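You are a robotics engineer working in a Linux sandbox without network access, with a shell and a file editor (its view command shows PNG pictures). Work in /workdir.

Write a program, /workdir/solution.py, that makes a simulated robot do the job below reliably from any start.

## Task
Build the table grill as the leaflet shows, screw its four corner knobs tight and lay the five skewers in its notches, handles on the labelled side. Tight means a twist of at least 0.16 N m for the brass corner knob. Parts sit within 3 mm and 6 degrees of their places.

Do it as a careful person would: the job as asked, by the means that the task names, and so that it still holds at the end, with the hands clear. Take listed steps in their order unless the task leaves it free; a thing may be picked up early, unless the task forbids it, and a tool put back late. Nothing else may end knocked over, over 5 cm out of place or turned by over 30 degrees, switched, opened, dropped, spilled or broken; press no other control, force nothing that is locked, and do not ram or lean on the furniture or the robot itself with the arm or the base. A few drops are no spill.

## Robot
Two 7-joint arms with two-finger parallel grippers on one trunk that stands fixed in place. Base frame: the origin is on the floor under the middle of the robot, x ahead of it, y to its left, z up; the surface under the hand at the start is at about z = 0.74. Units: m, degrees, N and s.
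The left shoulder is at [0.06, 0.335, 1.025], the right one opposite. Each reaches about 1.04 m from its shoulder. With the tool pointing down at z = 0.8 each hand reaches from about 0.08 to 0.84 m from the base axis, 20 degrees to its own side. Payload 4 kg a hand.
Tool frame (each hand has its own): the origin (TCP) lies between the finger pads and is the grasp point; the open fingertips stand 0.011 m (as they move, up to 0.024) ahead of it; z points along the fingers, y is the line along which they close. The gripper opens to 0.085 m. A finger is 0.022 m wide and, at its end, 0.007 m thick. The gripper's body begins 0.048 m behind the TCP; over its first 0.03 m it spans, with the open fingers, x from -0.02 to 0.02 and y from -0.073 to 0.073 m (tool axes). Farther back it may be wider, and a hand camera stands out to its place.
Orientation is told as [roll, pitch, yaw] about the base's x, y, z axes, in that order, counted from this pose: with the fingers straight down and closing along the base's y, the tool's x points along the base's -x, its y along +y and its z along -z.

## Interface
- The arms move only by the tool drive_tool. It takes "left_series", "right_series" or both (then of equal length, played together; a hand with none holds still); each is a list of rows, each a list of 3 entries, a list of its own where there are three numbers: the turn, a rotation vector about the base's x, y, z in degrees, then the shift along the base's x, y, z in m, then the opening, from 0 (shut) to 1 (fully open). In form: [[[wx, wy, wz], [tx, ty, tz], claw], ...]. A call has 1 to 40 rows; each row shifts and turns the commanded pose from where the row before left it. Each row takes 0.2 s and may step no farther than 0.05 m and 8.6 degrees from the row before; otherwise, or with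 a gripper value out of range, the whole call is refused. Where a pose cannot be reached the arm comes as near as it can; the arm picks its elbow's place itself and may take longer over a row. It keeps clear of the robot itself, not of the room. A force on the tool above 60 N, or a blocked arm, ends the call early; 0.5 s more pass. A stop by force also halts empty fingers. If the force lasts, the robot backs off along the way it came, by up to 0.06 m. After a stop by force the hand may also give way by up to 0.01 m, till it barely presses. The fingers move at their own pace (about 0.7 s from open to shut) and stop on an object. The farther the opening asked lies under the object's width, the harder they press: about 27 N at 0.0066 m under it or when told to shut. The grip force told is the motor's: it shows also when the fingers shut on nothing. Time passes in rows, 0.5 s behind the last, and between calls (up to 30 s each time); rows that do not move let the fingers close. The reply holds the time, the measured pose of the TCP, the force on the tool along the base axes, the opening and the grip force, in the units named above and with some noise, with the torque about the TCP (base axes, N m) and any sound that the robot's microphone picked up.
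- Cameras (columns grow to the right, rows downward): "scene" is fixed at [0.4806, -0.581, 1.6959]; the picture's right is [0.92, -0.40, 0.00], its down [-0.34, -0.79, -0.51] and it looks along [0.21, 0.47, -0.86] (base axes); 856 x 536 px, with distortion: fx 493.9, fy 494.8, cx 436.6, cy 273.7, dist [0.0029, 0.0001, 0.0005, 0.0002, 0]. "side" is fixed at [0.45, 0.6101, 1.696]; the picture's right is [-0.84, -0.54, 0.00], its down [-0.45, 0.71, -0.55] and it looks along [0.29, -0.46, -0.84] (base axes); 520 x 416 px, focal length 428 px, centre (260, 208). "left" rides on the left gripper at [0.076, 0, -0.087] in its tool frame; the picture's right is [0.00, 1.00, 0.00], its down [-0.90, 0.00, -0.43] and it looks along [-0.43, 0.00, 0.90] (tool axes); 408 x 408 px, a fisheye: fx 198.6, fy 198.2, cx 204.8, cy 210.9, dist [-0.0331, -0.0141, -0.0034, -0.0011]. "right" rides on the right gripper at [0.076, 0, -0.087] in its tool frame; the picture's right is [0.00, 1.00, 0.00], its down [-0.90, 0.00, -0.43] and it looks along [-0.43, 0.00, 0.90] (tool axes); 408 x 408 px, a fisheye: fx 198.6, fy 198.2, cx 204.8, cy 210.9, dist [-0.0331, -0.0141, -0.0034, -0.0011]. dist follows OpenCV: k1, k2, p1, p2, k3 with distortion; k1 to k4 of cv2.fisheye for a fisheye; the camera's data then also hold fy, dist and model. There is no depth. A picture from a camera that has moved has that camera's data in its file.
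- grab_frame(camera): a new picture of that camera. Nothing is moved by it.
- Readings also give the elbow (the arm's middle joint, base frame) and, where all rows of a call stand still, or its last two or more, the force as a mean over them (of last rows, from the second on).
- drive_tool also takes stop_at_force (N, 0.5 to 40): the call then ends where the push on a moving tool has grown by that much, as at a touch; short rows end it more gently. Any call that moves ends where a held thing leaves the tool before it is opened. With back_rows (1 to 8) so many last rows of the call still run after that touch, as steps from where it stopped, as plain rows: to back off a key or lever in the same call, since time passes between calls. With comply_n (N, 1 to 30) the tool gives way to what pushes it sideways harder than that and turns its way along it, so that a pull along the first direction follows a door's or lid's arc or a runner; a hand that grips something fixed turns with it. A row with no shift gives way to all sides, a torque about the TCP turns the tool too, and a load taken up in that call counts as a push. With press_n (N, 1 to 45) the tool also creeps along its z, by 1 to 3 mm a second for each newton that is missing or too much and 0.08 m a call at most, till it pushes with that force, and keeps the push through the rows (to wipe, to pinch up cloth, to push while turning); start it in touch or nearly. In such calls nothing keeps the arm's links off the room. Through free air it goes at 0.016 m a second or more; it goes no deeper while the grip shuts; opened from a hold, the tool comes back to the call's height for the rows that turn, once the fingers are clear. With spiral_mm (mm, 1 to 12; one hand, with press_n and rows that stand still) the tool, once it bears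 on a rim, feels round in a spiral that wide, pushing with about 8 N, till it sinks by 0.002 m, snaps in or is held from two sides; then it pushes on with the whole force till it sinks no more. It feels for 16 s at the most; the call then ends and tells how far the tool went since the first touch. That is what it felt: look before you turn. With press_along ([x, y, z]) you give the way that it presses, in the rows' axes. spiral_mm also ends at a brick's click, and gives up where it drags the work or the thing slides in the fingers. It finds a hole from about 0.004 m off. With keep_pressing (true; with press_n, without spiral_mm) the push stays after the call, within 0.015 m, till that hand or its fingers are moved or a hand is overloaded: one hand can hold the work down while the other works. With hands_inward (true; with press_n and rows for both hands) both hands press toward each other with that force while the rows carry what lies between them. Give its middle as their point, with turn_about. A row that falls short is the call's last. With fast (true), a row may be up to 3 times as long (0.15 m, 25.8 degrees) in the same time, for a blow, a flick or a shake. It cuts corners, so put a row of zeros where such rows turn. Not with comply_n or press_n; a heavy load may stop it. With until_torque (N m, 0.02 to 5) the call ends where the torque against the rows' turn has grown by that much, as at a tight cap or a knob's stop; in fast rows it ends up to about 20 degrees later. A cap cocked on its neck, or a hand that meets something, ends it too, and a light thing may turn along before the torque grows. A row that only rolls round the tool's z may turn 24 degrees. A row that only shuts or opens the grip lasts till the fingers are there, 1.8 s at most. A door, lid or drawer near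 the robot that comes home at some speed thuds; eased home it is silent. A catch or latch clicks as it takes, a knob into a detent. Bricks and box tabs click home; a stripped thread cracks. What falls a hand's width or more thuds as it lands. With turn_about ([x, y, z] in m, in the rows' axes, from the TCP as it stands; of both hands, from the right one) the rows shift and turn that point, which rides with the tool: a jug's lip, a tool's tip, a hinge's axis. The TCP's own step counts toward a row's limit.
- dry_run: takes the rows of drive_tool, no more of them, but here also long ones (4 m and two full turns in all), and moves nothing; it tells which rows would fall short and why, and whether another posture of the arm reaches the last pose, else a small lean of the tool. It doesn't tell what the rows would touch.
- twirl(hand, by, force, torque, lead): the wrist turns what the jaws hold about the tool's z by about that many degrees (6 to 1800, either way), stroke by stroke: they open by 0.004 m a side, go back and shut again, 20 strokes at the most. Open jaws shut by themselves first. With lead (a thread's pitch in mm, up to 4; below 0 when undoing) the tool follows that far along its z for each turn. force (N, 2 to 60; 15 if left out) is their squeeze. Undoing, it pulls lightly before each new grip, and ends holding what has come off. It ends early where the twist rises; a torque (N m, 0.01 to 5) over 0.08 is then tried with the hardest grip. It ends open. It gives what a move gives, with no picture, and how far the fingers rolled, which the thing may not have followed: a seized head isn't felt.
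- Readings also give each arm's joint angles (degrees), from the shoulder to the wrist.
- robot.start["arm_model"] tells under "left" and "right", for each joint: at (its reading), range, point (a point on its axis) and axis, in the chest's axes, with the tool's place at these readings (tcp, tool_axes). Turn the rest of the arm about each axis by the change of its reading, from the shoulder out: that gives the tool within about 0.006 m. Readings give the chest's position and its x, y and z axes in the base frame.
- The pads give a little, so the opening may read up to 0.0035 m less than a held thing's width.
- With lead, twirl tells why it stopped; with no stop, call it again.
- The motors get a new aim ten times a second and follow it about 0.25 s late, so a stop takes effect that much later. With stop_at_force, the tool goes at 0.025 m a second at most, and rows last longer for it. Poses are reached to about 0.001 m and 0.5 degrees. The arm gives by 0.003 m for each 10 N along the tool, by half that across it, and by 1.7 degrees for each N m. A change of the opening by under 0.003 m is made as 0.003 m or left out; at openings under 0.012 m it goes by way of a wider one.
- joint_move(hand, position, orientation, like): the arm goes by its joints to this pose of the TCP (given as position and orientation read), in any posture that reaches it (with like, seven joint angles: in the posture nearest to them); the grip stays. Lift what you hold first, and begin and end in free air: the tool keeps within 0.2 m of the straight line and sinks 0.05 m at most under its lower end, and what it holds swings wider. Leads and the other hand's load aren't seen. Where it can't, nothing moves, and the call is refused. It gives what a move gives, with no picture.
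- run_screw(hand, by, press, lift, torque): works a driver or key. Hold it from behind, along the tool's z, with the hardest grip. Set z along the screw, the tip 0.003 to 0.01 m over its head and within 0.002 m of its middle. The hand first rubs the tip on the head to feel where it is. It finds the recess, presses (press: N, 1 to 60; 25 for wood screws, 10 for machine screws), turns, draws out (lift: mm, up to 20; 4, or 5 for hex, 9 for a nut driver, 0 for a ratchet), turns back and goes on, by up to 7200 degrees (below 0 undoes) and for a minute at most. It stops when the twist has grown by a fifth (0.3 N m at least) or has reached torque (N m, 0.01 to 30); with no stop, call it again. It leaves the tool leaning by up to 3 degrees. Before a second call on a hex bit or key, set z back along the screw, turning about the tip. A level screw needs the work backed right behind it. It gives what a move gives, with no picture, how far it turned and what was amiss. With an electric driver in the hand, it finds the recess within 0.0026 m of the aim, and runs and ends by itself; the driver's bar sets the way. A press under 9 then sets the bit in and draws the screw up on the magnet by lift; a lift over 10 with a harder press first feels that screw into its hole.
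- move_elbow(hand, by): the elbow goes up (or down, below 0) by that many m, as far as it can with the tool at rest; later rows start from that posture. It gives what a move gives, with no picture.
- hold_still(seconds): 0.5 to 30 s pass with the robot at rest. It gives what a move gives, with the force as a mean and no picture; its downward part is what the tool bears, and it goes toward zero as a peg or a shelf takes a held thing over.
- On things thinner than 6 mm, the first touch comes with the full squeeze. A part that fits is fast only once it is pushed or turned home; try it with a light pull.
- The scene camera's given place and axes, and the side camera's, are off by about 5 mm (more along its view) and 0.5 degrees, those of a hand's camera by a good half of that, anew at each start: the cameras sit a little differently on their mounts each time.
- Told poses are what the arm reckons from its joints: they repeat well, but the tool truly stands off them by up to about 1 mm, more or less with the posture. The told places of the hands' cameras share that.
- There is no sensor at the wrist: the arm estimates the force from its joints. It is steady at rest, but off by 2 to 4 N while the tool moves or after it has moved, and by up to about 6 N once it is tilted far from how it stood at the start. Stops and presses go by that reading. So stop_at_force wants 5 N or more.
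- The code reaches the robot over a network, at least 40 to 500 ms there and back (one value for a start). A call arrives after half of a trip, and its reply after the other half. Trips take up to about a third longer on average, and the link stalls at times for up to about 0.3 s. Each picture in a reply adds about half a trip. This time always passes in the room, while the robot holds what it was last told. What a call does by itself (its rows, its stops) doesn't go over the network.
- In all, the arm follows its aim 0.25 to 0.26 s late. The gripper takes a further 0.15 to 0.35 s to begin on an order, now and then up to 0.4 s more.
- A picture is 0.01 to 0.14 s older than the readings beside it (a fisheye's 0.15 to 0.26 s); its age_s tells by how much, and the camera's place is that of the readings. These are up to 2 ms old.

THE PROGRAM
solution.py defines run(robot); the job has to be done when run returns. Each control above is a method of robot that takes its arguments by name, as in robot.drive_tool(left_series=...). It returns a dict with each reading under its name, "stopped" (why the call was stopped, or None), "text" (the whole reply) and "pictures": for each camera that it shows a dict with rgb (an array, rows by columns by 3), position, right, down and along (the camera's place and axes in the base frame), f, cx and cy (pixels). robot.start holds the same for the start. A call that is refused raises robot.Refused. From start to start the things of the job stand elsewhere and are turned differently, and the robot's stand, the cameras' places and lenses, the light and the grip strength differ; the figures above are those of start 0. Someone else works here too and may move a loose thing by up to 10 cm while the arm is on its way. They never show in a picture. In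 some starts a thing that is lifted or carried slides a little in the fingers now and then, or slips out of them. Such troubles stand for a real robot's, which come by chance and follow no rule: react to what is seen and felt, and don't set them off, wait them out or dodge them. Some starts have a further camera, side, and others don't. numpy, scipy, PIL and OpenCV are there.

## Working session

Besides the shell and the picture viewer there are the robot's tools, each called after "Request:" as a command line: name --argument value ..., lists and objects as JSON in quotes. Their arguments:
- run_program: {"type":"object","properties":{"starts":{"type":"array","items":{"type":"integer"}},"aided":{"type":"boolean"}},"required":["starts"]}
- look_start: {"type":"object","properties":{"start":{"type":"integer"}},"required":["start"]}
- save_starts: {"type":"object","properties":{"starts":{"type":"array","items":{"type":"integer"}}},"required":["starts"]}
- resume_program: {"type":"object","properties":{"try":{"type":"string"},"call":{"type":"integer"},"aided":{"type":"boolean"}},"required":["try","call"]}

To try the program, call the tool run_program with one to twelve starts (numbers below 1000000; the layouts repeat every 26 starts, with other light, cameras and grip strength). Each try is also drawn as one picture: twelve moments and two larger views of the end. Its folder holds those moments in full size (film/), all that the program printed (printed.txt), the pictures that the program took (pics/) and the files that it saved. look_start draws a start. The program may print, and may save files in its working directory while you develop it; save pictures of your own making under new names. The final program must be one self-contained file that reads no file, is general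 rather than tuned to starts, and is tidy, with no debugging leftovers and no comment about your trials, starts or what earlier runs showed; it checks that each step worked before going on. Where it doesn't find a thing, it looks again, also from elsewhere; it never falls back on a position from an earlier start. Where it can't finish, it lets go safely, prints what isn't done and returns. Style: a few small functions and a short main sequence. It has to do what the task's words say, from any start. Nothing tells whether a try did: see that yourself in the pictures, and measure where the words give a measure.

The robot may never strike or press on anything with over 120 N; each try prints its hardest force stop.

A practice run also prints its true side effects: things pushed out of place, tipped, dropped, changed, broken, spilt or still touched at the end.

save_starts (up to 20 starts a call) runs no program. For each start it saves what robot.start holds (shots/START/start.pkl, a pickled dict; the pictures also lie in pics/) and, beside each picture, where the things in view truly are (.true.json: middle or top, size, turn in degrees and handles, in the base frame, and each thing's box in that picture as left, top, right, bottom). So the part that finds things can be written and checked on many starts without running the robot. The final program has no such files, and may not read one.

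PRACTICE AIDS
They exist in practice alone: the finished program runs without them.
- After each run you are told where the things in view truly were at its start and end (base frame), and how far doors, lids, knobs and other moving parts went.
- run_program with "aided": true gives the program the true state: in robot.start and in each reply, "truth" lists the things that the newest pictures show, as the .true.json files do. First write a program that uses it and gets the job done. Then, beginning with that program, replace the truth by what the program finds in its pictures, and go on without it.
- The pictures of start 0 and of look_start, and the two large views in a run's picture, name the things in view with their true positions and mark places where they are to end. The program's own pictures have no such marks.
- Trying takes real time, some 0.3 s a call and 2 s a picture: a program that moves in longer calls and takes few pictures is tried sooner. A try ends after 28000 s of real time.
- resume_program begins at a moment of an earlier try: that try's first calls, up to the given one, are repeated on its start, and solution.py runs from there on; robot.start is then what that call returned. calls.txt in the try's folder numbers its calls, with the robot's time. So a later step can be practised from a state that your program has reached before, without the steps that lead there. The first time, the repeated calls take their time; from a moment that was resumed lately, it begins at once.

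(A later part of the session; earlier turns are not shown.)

```bash
cd /workdir && cat src/c_vision.py
```

```text
# ---------------------------------------------------------------- seeing

class View:
    """A picture of a hand's fisheye, with the layers of evidence that models are fitted to."""

    def __init__(self, picture, arm, others):
        self.rgb, self.arm = picture["rgb"], arm
        axes = np.transpose([picture["right"], picture["down"], picture["along"]])
        self.told = Pose(picture["position"], turn(rotvec(axes)))
        self.focal, self.centre = vec(picture["f"], picture["fy"]), vec(picture["cx"], picture["cy"])
        self.lens = [*picture["dist"][::-1], 1]
        self.size, self.correction, self.cache = len(self.rgb), Pose(), None
        self.open = np.zeros(self.rgb.shape[:2], np.uint8)
        cv2.circle(self.open, self.centre.astype(int).tolist(), int(0.975 * picture["f"]), 1, -1)
        own = finger_balls(arm.gap)
        self.blank(self.open, self.told @ MOUNT.inv() @ own[:, :3], own[:, 3] * 1.3 + 0.001)
        self.blank(self.open, others[:, :3], others[:, 3] * 1.2)

    @property
    def camera(self):
        return self.correction @ (self.told + self.arm.bias) @ self.arm.eye

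    def pixels(self, q):
        """Where points that are given in the camera's frame show."""
        r = np.sqrt(q[..., 0] ** 2 + q[..., 1] ** 2) + 1e-9
        theta = np.minimum(np.arctan2(r, q[..., 2]), 1.5)
        return q[..., :2] * (theta * np.polyval(self.lens, theta * theta) / r)[..., None] * self.focal + self.centre

    def project(self, points):
        return self.pixels(self.camera.inv() @ points)

    def index(self, pixels):
        whole = np.clip(pixels + 0.5, 0, self.size - 1).astype(int)
        return whole[..., 1] * self.size + whole[..., 0]

    def sees(self, points):
        return self.open.take(self.index(self.project(points))) > 0

    def blank(self, layer, centres, radii):
        q = self.camera.inv() @ centres
        for pixel, radius, depth in zip(self.pixels(q), self.focal[0] * radii / norm(q), unit(q)[:, 2]):
            if depth > 0.1:
                cv2.circle(layer, pixel.round().astype(int).tolist(), int(radius + 1), 0, -1)

    @property
    def layers(self):
        """For each colour how well the pixels have it, then how dark they are and which way their edges run."""
        if self.cache is None:
            rgb = cv2.GaussianBlur(self.rgb / self.arm.white, None, 0.6).astype(np.float32)
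            scale = rgb.max(2) + 0.05
            features = np.dstack([(rgb[..., 0] - rgb[..., 1]) / scale, (rgb[..., 1] - rgb[..., 2]) / scale, rgb.mean(2)])
            odds = np.array([(1 + (((features - mean) / spread) ** 2).sum(2) / 8) ** -5 for mean, spread in COLOURS.values()])
            slopes = cv2.Sobel(np.log(rgb + 0.1), -1, 1, 0) + 1j * cv2.Sobel(np.log(rgb + 0.1), -1, 0, 1)
            edge = (slopes ** 2).mean(2) / ((np.abs(slopes) ** 2).mean(2) + 0.08)
            odds /= odds.sum(0)
            stack = [*(1.7 * odds - 0.7), 1.7 * (odds[LAYER["wood"]] + odds[LAYER["handle"]]) - 0.7]
            stack += [0.7 - 1.7 * odds[LAYER["red"]], np.clip(2 - 4 * features[..., 2], -1, 1)]
            stack += [cv2.GaussianBlur(-part, None, 1.0) for part in (edge.real, edge.imag)] + [self.open]
            self.cache = (np.array(stack) * self.open * 127).astype(np.int8)
        return self.cache

    def unexplained(self, colour, things):
        """The layers, blank where these things may show that colour."""
        free = self.open.copy()
        for thing in things:
            if colour in (thing.kind.colour, *thing.kind.mimics):
                self.blank(free, thing.pose @ thing.kind.cover[:, :3], thing.kind.cover[:, 3])
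        return self.layers * free.view(np.int8)

    def patches(self, patches, poses, layers):
        """For each pose and patch: how large it shows, how well it has its colour, and whether it is in the picture."""
        poses = self.camera.inv() @ poses
        q = poses @ (patches[:, :3] * MM)
        at = self.index(self.pixels(q))
        facing = np.maximum(-dot(unit(q), patches[:, 3:6] @ np.swapaxes(poses.R, -1, -2)), 0)
        facing *= dot(q, q).reshape(-1, len(patches)).mean(0) / dot(q, q)
        return facing / 127, layers.take(at + patches[:, 6].astype(int) * self.size ** 2), layers[LAYER["open"]].take(at)

    def agreement(self, kind, poses, layers, screens=None):
        """For each pose, how many square millimetres of the picture speak for it, and the most that could."""
        def in_sight(points):
            return 1 if screens is None else ~screens.hide(poses @ points, self.camera.p)

        facing, coloured, shown = self.patches(kind.patches, poses, layers)
        facing *= in_sight(kind.patches[:, :3] * MM)
        score, full, seen = dot(facing, coloured), dot(facing, shown), self.camera.inv() @ poses
        if kind.line_width:
            pixels = self.pixels(seen @ kind.line_points)
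            way = unit(self.pixels(seen @ (kind.line_points + 1e-4 * kind.line_steps)) - pixels)
            at, length = self.index(pixels), kind.line_width * norm(kind.line_steps) * in_sight(kind.line_points + MM * Z)
            runs = (layers[LAYER["along"]].take(at) * (way[..., 0] ** 2 - way[..., 1] ** 2)
                    + layers[LAYER["askew"]].take(at) * 2 * way[..., 0] * way[..., 1])
            score, full = score + runs @ length / 127, full + 0.6 * layers[LAYER["open"]].take(at) @ length / 127
        return score, full


class Edges:
    """A model's edge points in one view: how a twist moves them across themselves, and the picture's slope there."""
    steps = np.arange(-10, 10.01, 0.25)

    def __init__(self, view, kind, pose, solids):
        points, a, b = np.moveaxis(kind.edges, 1, 0)
        eye = pose.inv() @ view.camera.p
        faces_a, faces_b = dot(eye - points, a) > 0, dot(eye - points, b) > 0
        keep = view.sees(pose @ points) & ((faces_a != faces_b) | (faces_a & (dot(a, b) < 0.7) & (not kind.outline_only)))
        keep[keep] = ~kind.edge_solids.hide(points[keep], eye)
        keep[keep] = ~solids.hide(pose @ points[keep], view.camera.p)
        points, way = points[keep], unit(np.cross(a, b)[keep])
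        pixels = view.project(pose @ points)
        along = unit(view.project(pose @ (points + 1e-4 * way)) - pixels)
        across = along[:, ::-1] * (1, -1)
        lines = pixels[:, None] + self.steps[:, None] * across[:, None]
        image = (view.rgb / view.arm.white) @ kind.channel
        profile = sum(map_coordinates(image, (lines + k * along[:, None]).T[::-1], order=1).T for k in (-1, 0, 1)) / 3
        self.slope = np.pad(np.abs(profile[:, 6:] - profile[:, :-6]), ((0, 0), (3, 3)))
        per_mm = np.stack([dot(view.project(pose @ (points + 1e-5 * e)) - pixels, across) * 100 for e in np.eye(3)], 1)
        self.moves = np.hstack([per_mm, np.cross(points, per_mm) * np.radians(1) / MM])
        self.sway = -twists_about(pose.inv() @ view.camera).T

    def fit(self, twists):
        """How much slope lies under the edges after each of these twists."""
        every = np.arange(0, len(self.slope), 1 + len(self.slope) // 300)
        at = np.clip((twists @ self.moves[every].T - self.steps[0]) * 4 + 0.5, 0, len(self.steps) - 1).astype(int)
        return np.sqrt(np.minimum(self.slope[every], 0.3))[np.arange(len(every)), at].sum(-1)

    def pull(self, twist, wobble):
        """Normal equations for the twist onto the nearest edges, weakened by what the arm's reckoning may be off by."""
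        before, peak, after = self.slope[:, :-2], self.slope[:, 1:-1], self.slope[:, 2:]
        miss = self.steps[1:-1] - (self.moves @ twist)[:, None]
        merit = (peak > after) * (peak >= before) * np.sqrt(peak) * np.exp(-miss ** 2 / 2)
        best = np.arange(len(merit)), merit.argmax(1)
        offset = self.steps[best[1] + 1] + (0.125 * (before - after) / (before + after - 2 * peak - 1e-9))[best].clip(-0.2, 0.2)
        weight = np.minimum(peak[best] / 0.12, 1) ** 2 * np.maximum(1 - (miss[best] / 1.6) ** 2, 0) ** 2
        H, b, A = self.moves.T * weight @ self.moves, self.moves.T @ (weight * offset), self.sway * wobble
        soften = np.linalg.inv(np.eye(6) + H @ A @ A.T)
        return soften @ H, soften @ b, weight.sum(), len(weight)


WOBBLE = vec(0.4, 0.4, 0.4, 0.08, 0.08, 0.08)


def consensus(edges, scatter):
    """The twist that puts most edge points on edges, by a search that narrows down on its best trials."""
    random = np.random.default_rng(0)
    best, whiten = np.zeros((1, 6)), np.linalg.inv(scatter)
    for _ in range(8):
        trials = np.vstack([best, best[random.integers(len(best), size=400)] + random.normal(size=(400, len(scatter))) @ scatter])
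        merit = sum(e.fit(trials) for e in edges) * (1 - 0.002 * norm(trials @ whiten) ** 2)
        best = trials[np.argsort(-merit)[:12]]
        scatter = (best - best.mean(0)) * 0.2
    return best[0]


def fit_edges(kind, pose, views, solids, spread, wobble=WOBBLE, about=Pose()):
    """The pose near the given one at which the edges match, and the share of the edges that were found."""
    start, scatter = pose, (spread[:, None] + 0.01) * twists_about(about)
    stiffness = np.linalg.inv(scatter.T @ scatter)
    for scale in (1, 0.3):
        edges = [Edges(view, kind, pose, solids) for view in views]
        twist = consensus(edges, scatter * scale)
        for _ in range(4):
            H, b, found, count = map(sum, zip(*[e.pull(twist, wobble) for e in edges]))
            twist = np.linalg.solve(H + stiffness, b + stiffness @ pose.twist_to(start))
        pose = pose.nudged(twist)
    return pose, found / max(count, 30)


def calibrate(arm, pose, views, solids):
    """Finds how an arm's camera sits on its mount, and gives the pan's pose as that arm reckons it."""
    stiffness = np.diag(vec(9, 9, 0.5, 0.05, 0.05, 3, 3, 3, 3, 0.3, 0.3, 0.3) ** -2)
    for scale in (4, 1.5, 0.5):
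        prior = stiffness @ np.concatenate([pose.twist_to(levelled(pose)), arm.eye.twist_to(Pose())])
        edges = [Edges(view, PAN, pose, solids) for view in views]
        links = [np.hstack([np.eye(6), e.sway]) for e in edges]
        twists = [consensus([e], scale * np.diag((1, 1, 1, 0.1, 0.1, 0.25))) for e in edges]
        for _ in range(4):
            pulls = [e.pull(twist, WOBBLE) for e, twist in zip(edges, twists)]
            H, b = sum(A.T @ p[0] @ A for A, p in zip(links, pulls)), sum(A.T @ p[1] for A, p in zip(links, pulls))
            change = np.linalg.solve(H + stiffness, b + prior)
            twists = [A @ change for A in links]
        pose, arm.eye = pose.nudged(change[:6]), arm.eye.nudged(change[6:])
    return pose


def levelled(pose):
    return Pose((*pose.p[:2], TABLE), turn(Z, np.degrees(np.arctan2(pose.x[1], pose.x[0]))))


def table_colour(views):
    points = grid(np.arange(0.55, 1, 0.02), np.arange(-0.5, 0.5, 0.02), [TABLE])
    rgb = np.vstack([v.rgb.reshape(-1, 3)[v.index(v.project(points[v.sees(points)]))] for v in views]) + 1.0
    tint = np.log(rgb / rgb.mean(1, keepdims=True))
    return np.median(rgb[norm(tint - np.median(tint, axis=0)) < 0.06], axis=0)


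class Evidence:
    """Some views in which one kind of thing is looked for, leaving out what other things account for."""

    def __init__(self, kind, views, others):
        self.kind, self.views, self.solids = kind, views, solids_of(others)
        self.layers = {view: view.unexplained(kind.colour, others) for view in views}
        self.rivals = solids_of([thing for thing in others if thing.kind is kind])

    def focus(self, point, count=5):
        """Keeps to the nearest of the views that show a point."""
        points = point + np.vstack([np.eye(2, 3), -np.eye(2, 3)]) * self.kind.spot_size * MM / 2
        hidden = {v: (~v.sees(points) | self.solids.hide(points, v.camera.p)).mean() for v in self.layers}
        ranked = sorted(hidden, key=lambda v: norm(v.camera.p - point) + hidden[v] / 2)
        self.views = ([v for v in ranked if hidden[v] < 0.7] or ranked)[:count]
        return self

    def tally(self, poses, screens=None):
        return map(sum, zip(*[view.agreement(self.kind, poses, self.layers[view], screens) for view in self.views]))

    def scores(self, poses):
        score, full = self.tally(poses)
        height = (poses @ self.kind.corners)[..., 2].min(-1) - TABLE
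        unlikely = 30 * np.maximum(-height, 0) + 8 * np.clip(height, 0, 0.003) + np.clip(height, 0, 0.08)
        return score - self.kind.loose * unlikely * full

    def share(self, pose, unseen=0.0):
        """How much of what could speak for a pose does so; it tends to a given value where little is to be seen."""
        (score, full), vague = self.tally(pose, self.solids), 0.1 * len(self.views) * self.kind.mean_size
        return (score + unseen * vague) / (full + vague)

    def credit(self, pose):
        """The share of a pose, less what speaks against it: floating in the air, or having the place of another."""
        if self.rivals.distances(pose @ self.kind.spot).min() < 0:
            return 0.0
        gap = 0 if self.kind is PAN else self.solids.gaps(pose, self.kind.hull).min(initial=1)
        return self.focus(pose @ self.kind.spot).share(pose) - 30 * max(gap - 0.006, 0)

    def best_twin(self, pose):
        """Of the poses that have one outline, the one that bears the marks in their places and rests on something."""
        kind, merits = self.kind, []
        if len(kind.twins) == 1:
            return pose
        for twin in pose @ kind.twins:
            points, solids = twin @ (kind.marks[:, :3] * MM), Solids.join([self.solids, kind.edge_solids.at(twin)])
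            merit = 0
            for view in self.views:
                facing, coloured, _ = view.patches(kind.marks, twin, view.layers)
                merit += (facing * coloured) @ ~solids.hide(points, view.camera.p) / norm(kind.marks[:, 3:6]).sum()
            gap = self.solids.distances(points).min()
            hovers = np.clip(gap, 0.003, 0.013) * (kind is END_WALL and abs(twin.z[2]) < 0.95)
            merits.append(merit + 100 * min(gap + 0.004, 0) - 40 * hovers + 0.1 * twin.z[2])
        return pose @ kind.twins[np.argmax(merits)]

    def sharpened(self, pose):
        """A roughly known pose made precise by the edges, and turned the right way round."""
        kind = self.kind
        if kind is not PAN:
            pose = fit_edges(kind, pose, self.views, self.solids, kind.spread / 2, about=Pose(kind.spot))[0]
        return self.best_twin(pose)

    def refit(self, expected, spread, about, wobble=WOBBLE):
        """The best pose near an expected one and its share of edges; the colours may lead to it if it lies farther off."""
        results = []
        for start, handicap in ((expected, 0), (self.climb(expected[None], spread, about=about), 0.04)):
            pose, edges = fit_edges(self.kind, start, self.views, self.solids, spread + 0.3 * (spread > 0), wobble, about)
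            results.append((edges + 0.5 * self.share(pose) - handicap, pose, edges))
        return max(results, key=lambda result: result[0])[1:]

    def blobs(self, places, count):
        """The free points of a level grid, at the kind's heights, where most views show its colour."""
        kind, step = self.kind, norm(places[0, 1] - places[0, 0])
        points = np.array([places + Z * height * MM for height in kind.heights])
        votes = voters = 0
        for view, layers in self.layers.items():
            at, weight = view.index(view.project(points)), (0.35 / norm(points - view.camera.p)) ** 3
            votes, voters = votes + weight * layers[LAYER[kind.colour]].take(at), voters + weight * layers[LAYER["open"]].take(at)
        share = np.array([cv2.GaussianBlur(level, None, kind.spot_size * MM / step / 3) for level in votes / (voters + 127)])
        found = []
        while len(found) < count and share.max() > -0.3:
            point = points.reshape(-1, 3)[share.argmax()]
            share[norm((points - point)[..., :2]) < 0.012 + kind.spot_size * MM / 2] = -1
            if self.solids.distances(point).min(initial=0) > -0.01:
                found.append(point)
        return found

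    def climb(self, starts, spread=None, rounds=16, about=None):
        """A random search from the best of some starts, by twists along the axes of a frame on the thing."""
        random, about = np.random.default_rng(0), Pose(self.kind.spot) if about is None else about
        poses, scores = starts, self.scores(starts)
        for i in range(rounds):
            best = poses[np.argsort(-scores)[:max(1, 8 - i)]] @ about
            twists = random.normal(size=(len(best), 160 // len(best), 6)) * 0.85 ** i
            twists *= (random.random(twists.shape) < 0.6) * (np.arange(twists.shape[1]) > 0)[:, None]
            trials = best[:, None].nudged(twists * (self.kind.spread if spread is None else spread)) @ about.inv()
            scores = self.scores(trials)
            poses, scores = trials[np.arange(len(best)), scores.argmax(1)], scores.max(1)
        return poses[0]

    def search(self, blob):
        """The best pose of the kind around a blob."""
        kind = self.kind
        self.focus(blob)
        turns = Pose(R=[turn(Z, yaw) @ turn(X, tilt) for yaw in kind.yaws for tilt in kind.tilts])
        shifts = [0 * X] if kind.spot_size < 30 else grid((-0.02, 0, 0.02), (-0.02, 0, 0.02), [0])
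        return self.climb(Pose.join([turns @ Pose(-kind.spot) + blob + shift for shift in shifts]))


class Thing:
    def __init__(self, kind, pose):
        self.kind, self.pose = kind, pose
        self.seat = None     # the place in the grill that it has taken
        self.failures = 0
        self.turned, self.tight = 0, False

    @property
    def middle(self):
        return self.pose @ self.kind.spot

    @property
    def solids(self):
        return self.kind.solids.at(self.pose)


def solids_of(things):
    return Solids.join([Solids(Pose([-Z]), np.zeros((1, 3)))] + [thing.solids for thing in things])


def level_grid(frame, xs, ys, step=0.005):
    xs, ys = np.arange(*xs, step), np.arange(*ys, step)
    return (frame @ grid(xs, ys, [0])).reshape(len(xs), len(ys), 3)


def discover(kind, views, known, places, count, guesses=()):
    """Up to so many new things of a kind, the clearest first; guesses are poses that are tried before all others."""
    evidence, found, tried = Evidence(kind, views, known), [], []
    trials = [evidence.focus(pose @ kind.spot).climb(pose[None], 0.2 * kind.spread, 8) for pose in guesses]
    while len(found) < count:
        shares = [evidence.credit(pose) for pose in trials]
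        if max(shares, default=0) < kind.sure_share:
            blobs = [b for b in evidence.blobs(places, count - len(found) + 2) if all(norm(b - old) > 0.01 for old in tried)]
            tried, trials = tried + blobs, trials + [evidence.search(blob) for blob in blobs]
            shares = [evidence.credit(pose) for pose in trials]
        note(2, kind.name, np.sort(shares)[::-1][:6])  #dev
        if max(shares, default=0) < kind.least_share:
            break
        best = trials.pop(np.argmax(shares))
        found.append(Thing(kind, evidence.focus(best @ kind.spot).sharpened(best)))
        evidence = Evidence(kind, views, known + found)
    return found
```

```bash
cd /workdir && sed -n 48,85p src/b_parts.py && cat src/d_arms.py src/e_shop.py
```

```text
    """Grasps from above that close along a frame's y, with the fingertips' lower corner at a height in millimetres."""
    grasps = []
    for lean, side, flip in grid(leans, PLUS_MINUS, PLUS_MINUS)[2 * (leans[0] == 0):]:
        z = vec(side * sin(lean), 0, -cos(lean))
        tip = vec(x + 6 * z[0], 0, depth + 11 * sin(lean)) * MM
        hold = frame @ tool_frame(tip - z * tip_reach(width), z, flip * Y)
        grasps.append(Grasp(hold, hold, width, width + play, cost + (lean / 35) ** 2))
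    return grasps


def slanted_pinches(grasps, slants, depth=0.014):
    """The same for a plate's top edge with the fingers at a slant to the plate, which swings into line in them."""
    slanted = []
    for grasp, slant in itertools.product(grasps, slants):
        swing, room = spun(X, slant, 0.07 * Z), depth * np.tan(np.radians(slant))
        pick = swing @ grasp.hold + swing.y * -room / 2
        slanted.append(grasp._replace(pick=pick, opening=round(abs(room) + 0.016, 3), cost=grasp.cost + (slant / 50) ** 2))
    return slanted


# ---------------------------------------------------------------- the parts

# Red minus green, green minus blue and brightness, with the table as white: the mean and the spread of each.
COLOURS = {
    "table": ((0.00, -0.01, 0.95), (0.025, 0.025, 0.17)),
    "steel": ((0.05, 0.07, 0.80), (0.025, 0.025, 0.30)),
    "iron": ((0.02, -0.01, 0.48), (0.030, 0.030, 0.17)),
    "red": ((0.58, 0.03, 0.50), (0.110, 0.045, 0.30)),
    "wood": ((0.22, 0.20, 0.80), (0.050, 0.050, 0.25)),
    "handle": ((0.18, 0.06, 0.50), (0.050, 0.040, 0.14)),
    "brass": ((0.16, 0.42, 0.90), (0.090, 0.085, 0.40)),
}
LAYER = {name: i for i, name in enumerate([*COLOURS, "brown", "not red", "dark", "along", "askew", "open"])}


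def span(half, middle=0.0):
    return middle - half, middle + half



# ---------------------------------------------------------------- the arms

UPPER_ARM, FOREARM, WRIST = 0.4208, 0.3143, 0.3094
REACH = 0.728
CLEAR_HEIGHT = TABLE + 0.18


def hand_down(p, facing, lean=0.0, toward=0.0):
    """The fingers down but for a lean toward one compass direction, with the camera on the side of another."""
    return Pose(p, turn(turn(Z, toward) @ -Y, lean) @ turn(Z, facing) @ turn(X, 180))


class Arm:
    def __init__(self, robot, state, name):
        self.robot, self.state, self.name = robot, state, name
        self.side = 1 if name == "left" else -1
        self.shoulder = state["chest position"] + vec(0.06, 0.335 * self.side, 0)
        self.home = hand_down((0.42, 0.45 * self.side, 1.05), 0)
        self.opening = min(self.gap, OPEN)
        self.eye, self.bias, self.white = Pose(), 0 * X, None
        self.load, self.grasp = None, None
        self.hold = None     # the tool's pose, as the arm reckons it, in the load's frame

    def read(self, key):
        return self.state[f"{self.name}_{key}"]

    @property
    def pose(self):
        R = Rotation.from_euler("xyz", self.read("orientation"), degrees=True).as_matrix()
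        return Pose(self.read("position") + self.bias, R @ turn(Y, 180))

    @property
    def gap(self):
        return float(self.read("finger_gap"))

    @property
    def balls(self):
        """The hand with what it holds, in the tool frame."""
        balls = hand_balls(round(self.gap, 3))
        if self.load is None:
            return balls
        hull = self.load.kind.hull
        return np.vstack([balls, np.c_[self.hold.inv() @ hull[:, :3], hull[:, 3]]])

    @property
    def body(self):
        """Balls that fill the hand and the arm where they are now."""
        balls, pose, elbow = hand_balls(round(self.gap, 3)), self.pose, self.read("elbow")
        links = np.vstack([np.linspace(pose.back(WRIST).p, elbow, 7), np.linspace(elbow, self.shoulder, 8)])
        return np.vstack([np.c_[pose @ balls[:, :3], balls[:, 3]], np.c_[links, np.full(15, 0.065)]])

    def posture(self, poses):
        """For tool poses, with the elbow up and a little out: the reach to the wrist, and in degrees
        the wrist's bend, the forearm's roll and the hand's whole twist against the elbow's hinge."""
        way = poses.back(WRIST).p - self.shoulder
        reach, way = norm(way), unit(way)
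        hinge, length = unit(np.cross(Z + 0.2 * self.side * Y, way)), np.clip(reach, 0.2, 0.734)[..., None]
        ahead = (UPPER_ARM ** 2 - FOREARM ** 2 + length ** 2) / (2 * length)
        forearm = unit((length - ahead) * way - np.sqrt(UPPER_ARM ** 2 - ahead ** 2) * np.cross(way, hinge))
        roll = np.degrees(np.arctan2(dot(hinge, poses.z), dot(np.cross(hinge, forearm), poses.z)))
        hinge = hinge - (forearm + poses.z) * (dot(hinge, poses.z) / (1 + dot(forearm, poses.z)))[..., None]
        return reach, angle(forearm, poses.z), roll, np.degrees(np.arctan2(-dot(hinge, poses.x), -dot(hinge, poses.y)))

    def strain(self, poses):
        """How awkward tool poses are for this arm; endless where it can't take them."""
        reach, bend, roll, twist = self.posture(poses)
        wrist, spin = poses.back(WRIST).p, np.abs(twist) + 0.6 * np.abs(roll)
        able = (reach < REACH) & (reach > 0.3) & (bend < 106) & (bend > 20) & (spin < 155)
        able &= (wrist[..., 0] > 0.25) & (wrist[..., 1] * self.side > -0.2) & (wrist[..., 2] > TABLE + 0.1)
        cost = 2 * np.exp((reach - REACH) / 0.012) + np.exp((bend - 106) / 8) + np.exp((30 - bend) / 8)
        return np.where(able, cost + 1.5 * np.exp((spin - 155) / 15), np.inf)

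    def eased(self, pose):
        """A pose drawn in toward the shoulder as far as it takes to make it an easy one."""
        pulls = np.linspace(0, 0.2, 21)
        poses = pose + pulls[:, None] * unit((self.shoulder - pose.back(WRIST).p) * (1, 1, 0))
        return poses[(self.strain(poses) + 30 * pulls).argmin()]

    def between(self, start, end, t, twist):
        """Poses on the way from one with that twist: the wrist goes straight, and the hand turns the way it is free to."""
        tilt = unit(np.cross(start.z, end.z)) * angle(start.z, end.z)
        roll = rotvec((turn(tilt) @ start.R).T @ end.R)[2]
        roll += 360 * np.round((self.posture(end)[3] - twist - roll) / 360)
        R = turn(tilt, t) @ start.R @ turn(Z, t * roll)
        return Pose(start.back(WRIST).p + t[:, None] * (end.back(WRIST).p - start.back(WRIST).p), R).back(-WRIST)

    def path(self, targets, step=0.048, spin=8.4):
        joints = self.read("joint angles")
        chain, twist, t = [self.pose[None]], self.side * (joints[4] + joints[6]), np.linspace(0, 1, 81)
        for target in targets:
            poses = self.between(chain[-1][-1], target, t, twist)
            steps, reach = poses[:-1].twist_to(poses[1:]), self.posture(poses)[0]
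            elbow = np.sqrt(np.maximum(UPPER_ARM + FOREARM - reach, 0)) / 0.06
            need = np.max([norm(steps[:, :3]) * MM / step, norm(steps[:, 3:]) / spin, np.abs(np.diff(elbow))], axis=0)
            gone = np.cumsum(np.r_[0, need + 1e-6])
            ticks = np.interp(np.linspace(0, gone[-1], int(gone[-1]) + 2), gone, t)
            chain.append(self.between(chain[-1][-1], target, ticks[1:], twist))
            twist = self.posture(target)[3]
        return Pose.join(chain)

    def rows(self, path, rest=0):
        claw = min(self.opening / OPEN, 1.0)
        steps = [[rotvec(b.R @ a.R.T).tolist(), (b.p - a.p).tolist(), claw] for a, b in zip(path[:-1], path[1:])]
        return steps + [[[0, 0, 0], [0, 0, 0], claw]] * rest

    def call(self, control, **arguments):
        try:
            reply = getattr(self.robot, control)(**arguments)
        except self.robot.Refused as refusal:
            raise Trouble(f"{control} was refused: {refusal}")
        self.state.update(reply)
        return reply

    def drive(self, rows, **options):
        """Tells whether a touch or a twist, if one was asked for, ended the rows early."""
        for i in range(0, len(rows), 40):
            reply = self.call("drive_tool", **{f"{self.name}_series": rows[i:i + 40]}, **options)
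            stopped = reply["stopped"]
            if self.load is not None and self.opening == 0 and ("left the tool" in str(stopped) or self.gap < 0.4 * self.grasp.width):
                self.load.pose = self.pose @ self.hold.inv()
                raise Slip(f"the {self.load.kind.name} is not in the hand")
            if "out of reach" in reply["text"] or (stopped and not options):
                note(0, 'stuck', self.name, stopped, self.read('position'), self.read('orientation'), self.read('joint angles'), self.read('force'), reply['text'][:500].replace('\n', ' '))  #dev
                raise Stuck(f"the {self.name} arm stopped short: {stopped or 'out of reach'}")
            if stopped:
                return True
        return False

    def move(self, *targets, step=0.048, spin=8.4, rest=0, **options):
        return self.drive(self.rows(self.path(targets, step, spin), rest), **options)

    def settle(self, target):
        """Comes to rest at a pose close by, taking out what the arm falls short of it."""
        for _ in range(3):
            self.move(target, step=0.01, spin=3, rest=1)
            if norm(self.pose.twist_to(target) * (1, 1, 1, 2, 2, 2)) < 0.4:
                return

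    def open_to(self, opening):
        self.opening = opening
        self.drive(self.rows(self.pose[None], 1))

    def raised(self, pose, height=CLEAR_HEIGHT):
        balls = self.balls
        return self.eased(pose + Z * max(height - ((pose @ balls[:, :3])[:, 2] - balls[:, 3]).min(), 0))

    def detours(self, target):
        """Lists of poses by way of which a target may be reached: the plain ones, then some drawn by lot."""
        start, random = self.pose, np.random.default_rng(0)
        up, down, direct = self.raised(start), self.raised(target), self.path([target], 0.02, 2)
        middle = direct[len(direct) // 2]
        hub = Pose((min(middle.p[0], 0.55), *middle.p[1:]), turn(np.cross(middle.z, -Z), 50) @ middle.R)
        yield from ([], [up], [down], [up, down], [up, self.raised(hub, CLEAR_HEIGHT + 0.05), down])
        for i in range(24):
            out, into = (end.back(random.choice((0, 0.05))) + random.uniform(0, 0.12) * Z for end in (start, target))
            height = CLEAR_HEIGHT + random.uniform(0, 0.08)
            high = (out, hub + random.normal(0, 0.06, 3), into) if i % 2 else (out, into)
            yield [out, *(self.raised(pose, height) for pose in high), into]

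    def route(self, target, solids):
        """The first way to a pose that keeps well clear of these solids and of the joints' ends, else the clearest."""
        ways = []
        for vias in self.detours(target):
            poses = self.path(vias + [target], 0.02, 8)
            reach, bend = self.posture(poses)[:2]
            gaps, gone = solids.clearance(poses, self.balls), np.cumsum(norm(np.diff(poses.p, axis=0, prepend=poses.p[:1])))
            wanted = np.minimum(np.minimum(gaps[0] + 0.15 * gone, gaps[-1] + 0.15 * (gone[-1] - gone)), 0.03)
            if gaps.min() > min(0.004, gaps[0] - 0.001, gaps[-1] - 0.001) and reach.max() < max(reach[0], reach[-1], REACH) + 0.002:
                ways.append(((gaps - wanted).min() - 0.02 * (bend.max() > 112), vias))
                if ways[-1][0] > -0.003 - 0.001 * len(ways):
                    break
        if not ways:
            raise NoWay(f"no clear way for the {self.name} arm")
        slack, vias = max(ways, key=lambda way: way[0])
        note(2, 'travel', self.name, len(ways), len(vias), '%.3f' % slack)  #dev
        return [via for via in vias for _ in range(2)] + [target]

    def travel(self, target, solids):
        try:
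            self.move(*self.route(target, solids), rest=1)
        except Stuck:
            self.unwind()
            self.move(*self.route(target, solids), step=0.03, spin=6, rest=1)
        self.lift_elbow()

    def unwind(self):
        """Goes by the joints to an easy posture, high above where the hand is."""
        facing = np.degrees(np.arctan2(self.pose.x[1], self.pose.x[0])).clip(-60, 60)
        goal = self.raised(hand_down(self.pose.p, facing), CLEAR_HEIGHT + 0.1)
        orientation = Rotation.from_matrix(goal.R @ turn(Y, 180)).as_euler("xyz", degrees=True)
        self.call("joint_move", hand=self.name, position=goal.p.tolist(), orientation=orientation.tolist(), like=[0, 40, 0, 75, 0, 65, 0])

    def lift_elbow(self):
        way = unit(self.pose.back(WRIST).p - self.shoulder)
        if angle(np.cross(way, self.read("elbow") - self.shoulder), np.cross(way, Z + 0.2 * self.side * Y)) > 50:
            note(1, 'elbow', self.name, self.read("elbow"))  #dev
            self.call("move_elbow", hand=self.name, by=0.25)


# ---------------------------------------------------------------- keeping track of the table

def all_vantages():
    """Tool poses from which the camera sees the origin, the directions it then looks in, and what each costs."""
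    rows = grid((0.18, 0.23, 0.29), range(0, 360, 30), (35, 52, 70), range(0, 360, 30), range(4))
    distance, bearing, dip, spin, aim = rows.T
    sight = turn(Z, bearing) @ turn(Y, 90 + dip)
    offsets = turn([(-14, 0, 0), (-14, 28, 0), (-14, -28, 0), (-35, 0, 0)])[aim.astype(int)]
    tools = Pose(-distance[:, None] * sight[..., 2], sight @ turn(Z, spin) @ offsets) @ MOUNT.inv()
    return tools, sight[..., 2], 8 * distance + 0.25 * (aim > 0) + (angle(tools.z, -Z) / 65) ** 4


VANTAGES, SIGHTS, VANTAGE_COSTS = all_vantages()
# Camera places and facings for the left hand; the right one mirrors them.
SURVEYS = (((0.56, 0.52, 30), (0.80, 0.46, 10), (0.78, 0.20, -15), (0.54, 0.16, -30), (0.52, 0.36, -100)),
           ((0.50, 0.62, -40), (0.72, 0.60, -90), (0.82, 0.32, 70), (0.68, 0.30, 120), (0.62, 0.02, 60), (0.50, 0.22, 20)))
PAN_VIEWS = ((-125, 25, -90), (-70, 35, -80), (-20, 25, -20), (20, 40, 30), (65, 22, 10))


class Shop:
    """The robot and what it knows of the things on the table."""

    def __init__(self, robot):
        state = dict(robot.start)
        self.arms = [Arm(robot, state, name) for name in ("left", "right")]
        self.things, self.pan, self.pan_home, self.bench = [], None, None, None
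        self.random = np.random.default_rng(1)

    def other(self, arm):
        return self.arms[arm is self.arms[0]]

    def besides(self, *things):
        return [thing for thing in self.things if thing not in things]

    @property
    def grill(self):
        return [thing for thing in self.things if thing is self.pan or thing.seat is not None]

    def clutter(self, *things):
        """What stands on the table, but for these things."""
        return Solids.join([solids_of(self.besides(self.bench, *things)), self.bench.solids[1:]])

    def obstacles(self, arm):
        return Solids.join([solids_of(self.besides(arm.load)), Solids.of_balls(self.other(arm).body + (0, 0, 0, 0.02))])

    def go(self, arm, target):
        arm.travel(target, self.obstacles(arm))

    def park(self, arm):
        if norm(arm.pose.p - arm.home.p) > 0.02:
            self.go(arm, arm.home)

    def look(self, arm):
        picture = arm.call("grab_frame", camera=arm.name)["pictures"][arm.name]
        keep_picture(self, arm, picture)  #dev
        return View(picture, arm, self.other(arm).body)

    def look_from(self, arm, tool):
        self.go(arm, arm.eased(tool))
        return self.look(arm)

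    def go_to_see(self, arm, points, taste, subject=None):
        """Takes the camera to the best free place to see these points from; taste is a cost for each line of sight."""
        tools, now = VANTAGES + points.mean(0), arm.pose
        cost = VANTAGE_COSTS + arm.strain(tools) + taste + norm(tools.p - now.p) + angle(tools.z, now.z) / 150
        cost += np.abs(arm.posture(tools)[3] - arm.posture(now)[3]) / 200 + 0.2 * self.random.random(len(cost))
        cost += 4 * (angle((tools @ MOUNT).inv() @ points, Z) > 52).mean(1)
        obstacles, fingers, options = self.obstacles(arm), Solids.of_balls(finger_balls(arm.opening)), []
        screens = Solids.join([solids_of(self.besides(subject)), Solids.of_balls(self.other(arm).body)])
        for i in np.argsort(cost)[:800]:
            if not np.isfinite(cost[i]) or sum(option[0] < cost[i] for option in options) >= 3:
                break
            if obstacles.gaps(tools[i], arm.balls).min(initial=1) > 0.03:
                hidden = screens.hide(points, (tools[i] @ MOUNT).p) | fingers.hide(tools[i].inv() @ points, MOUNT.p)
                options.append((cost[i] + 4 * hidden.mean(), i))
        for _, i in sorted(options)[:4]:
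            with contextlib.suppress(NoWay):
                return self.go(arm, tools[i])
        raise Trouble(f"no place for the {arm.name} camera")

    def views_of(self, arm, points, count=2, subject=None):
        """Pictures of some points from directions that differ well."""
        views = []
        for _ in range(count):
            taste = sum(3 * np.exp(-(angle(SIGHTS, points.mean(0) - view.camera.p) / 45) ** 2) for view in views)
            self.go_to_see(arm, points, taste, subject)
            views.append(self.look(arm))
        return views

    def survey(self, stations):
        views = []
        for arm in self.arms:
            self.park(self.other(arm))
            arm.opening = 0
            for x, y, facing in stations:
                tool = hand_down(0 * X, arm.side * facing, 25, arm.side * np.clip(facing, -40, 40))
                views.append(self.look_from(arm, tool + (vec(x, arm.side * y, 1.06) - (tool @ MOUNT).p)))
            if arm.white is None:
                arm.white = table_colour([view for view in views if view.arm is arm])
        return views

    def pan_views(self, arm):
        self.park(self.other(arm))
        views = []
        for facing, lean, toward in PAN_VIEWS:
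            tool = hand_down(0 * X, arm.side * facing, lean, arm.side * toward)
            tool += self.pan.pose.p + 0.05 * Z - tool @ MOUNT @ vec(0, -0.035, 0.248)
            views.append(self.look_from(arm, tool + Z * max(TABLE + 0.175 - tool.p[2], 0)))
        return views

    def get_bearings(self):
        """Finds the pan, the cameras' seats on their mounts, the fixed things and the parts."""
        views = []
        for stations in SURVEYS:
            views += self.survey(stations)
            self.things = discover(PAN, views, [], level_grid(Pose(TABLE * Z), (0.45, 1), (-0.4, 0.4)), 1)
            if self.things:
                break
        else:
            raise Trouble("the pan is not to be seen")
        self.pan, poses = self.things[0], {}
        for arm in self.arms[::-1]:
            views += self.pan_views(arm)
            poses[arm] = calibrate(arm, self.pan.pose, [view for view in views if view.arm is arm], solids_of([]))
        self.pan.pose = levelled(Pose(*(np.mean([getattr(p, part) for p in poses.values()], axis=0) for part in "pR")))
        for arm, pose in poses.items():
            arm.bias = self.pan.pose.p - pose.p
        self.pan_home = self.pan.pose
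        self.find_furniture(views)
        self.find_parts(views)
        if any(self.missing(kind) for kind in PARTS):
            self.find_parts(views + self.survey(SURVEYS[1]))

    def find_furniture(self, views):
        starts = Pose(self.pan.pose.p + grid(np.arange(-0.12, 0.13, 0.012), np.arange(-0.12, 0.13, 0.012), [0]))
        self.bench = Thing(BENCH, Evidence(BENCH, views, self.things).climb(starts))
        places = self.bench.pose @ grid(np.arange(0.13, 0.3, 0.015), np.arange(-0.2, 0.21, 0.015), [0])
        starts = Pose.join([Pose(places, turn(Z, yaw)) @ LEAFLET.upright for yaw in (-8, 0, 8)])
        leaflet = Evidence(LEAFLET, views, self.things).focus(places.mean(0) + 0.1 * Z, 8).climb(starts)
        self.things += [self.bench, Thing(LEAFLET, leaflet)]

    def missing(self, kind):
        return len(kind.seats) - sum(thing.kind is kind for thing in self.things)

    def find_parts(self, views, places=None):
        for kind in PARTS:
            if self.missing(kind):
                homes = [self.bench.pose @ home for home in kind.homes if places is None]
                area = level_grid(self.bench.pose, (-0.24, 0.4), (-0.61, 0.61)) if places is None else places
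                found = discover(kind, views, self.things, area, self.missing(kind), homes)
                self.things += found
                for thing in found: judge(self, thing, 'found')  #dev

    def search_around(self, point):
        """Looks for missing parts near a point, and then all over the table."""
        arm = self.arms[int(point[1] < 0)]
        self.park(self.other(arm))
        arm.opening, centre = 0, vec(*point[:2], TABLE)
        views = self.views_of(arm, centre + grid((-0.04, 0.04), (-0.04, 0.04), [0.05]), 3)
        self.find_parts(views, level_grid(Pose(centre), (-0.15, 0.15), (-0.15, 0.15), 0.004))
        for stations in SURVEYS:
            if any(self.missing(kind) for kind in PARTS):
                views += self.survey(stations)
                self.find_parts(views)

    def refine(self, thing, views, scale=0.5):
        """Fits a thing to fresh views; if it is not there any more, it is looked for and the step begins anew."""
        kind, others = thing.kind, self.besides(thing)
        evidence = Evidence(kind, views, others).focus(thing.middle)
        pose, edges = evidence.refit(thing.pose, scale * kind.spread, Pose(kind.spot))
        latest, share = Evidence(kind, views[-1:], others).share(pose), evidence.share(pose)
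        if min(latest + 0.2, max(share, edges - 0.3)) < kind.least_share:
            note(0, 'gone', thing.kind.name, '%.2f %.2f %.2f' % (latest, share, edges))  #dev
            raise Gone(thing)
        poses = evidence.best_twin(pose) @ kind.same
        thing.pose = poses[norm(thing.pose.twist_to(poses)[:, 3:]).argmin()]
        judge(self, thing, 'refined %.2f %.2f %.2f' % (latest, share, edges))  #dev

    def inspect(self, arm, thing):
        self.park(self.other(arm))
        return self.views_of(arm, thing.pose @ thing.kind.landmarks, 2, thing)

    def place_pan(self, pose):
        step = pose @ self.pan.pose.inv()
        for thing in self.grill:
            thing.pose = step @ thing.pose

    def register(self, views):
        """Follows the pan, and sets each view right by where it shows the pan."""
        others = solids_of(self.besides(self.pan))
        pose, share = fit_edges(PAN, self.pan.pose, views, others, vec(1.5, 1.5, 0.1, 0.02, 0.02, 0.6))
        self.place_pan(levelled(pose))
        for view in views:
            seen, _ = fit_edges(PAN, self.pan.pose, [view], others, vec(0.4, 0.4, 0.4, 0.05, 0.05, 0.1), 0 * WOBBLE)
            view.correction = self.pan.pose @ seen.inv()
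        judge(self, self.pan, 'pan %.2f' % share, 2)  #dev

    def see_load(self, arm, views, scale=1.0):
        """Finds how the part sits between the fingers, which leave it free only to slide along their pads."""
        thing, kind, hold, tool = arm.load, arm.load.kind, arm.grasp.hold, views[0].correction @ arm.pose
        evidence = Evidence(kind, views, [other for other in self.besides(thing) if other.kind.colour == kind.colour])
        evidence.solids = solids_of(self.besides(thing))
        pose, edges = evidence.refit(tool @ hold.inv(), scale * kind.slide, hold, 0.2 * WOBBLE)
        slid = hold.twist_to(pose.inv() @ tool)
        thing.pose, arm.hold = pose, pose.inv() @ arm.pose
        arm.grasp = arm.grasp._replace(hold=hold.nudged(slid * IN_PADS))
        note(1, 'slid', slid, '%.2f %.2f' % (Evidence(kind, views, []).share(pose), edges))  #dev
        judge(self, thing, 'held')  #dev
```

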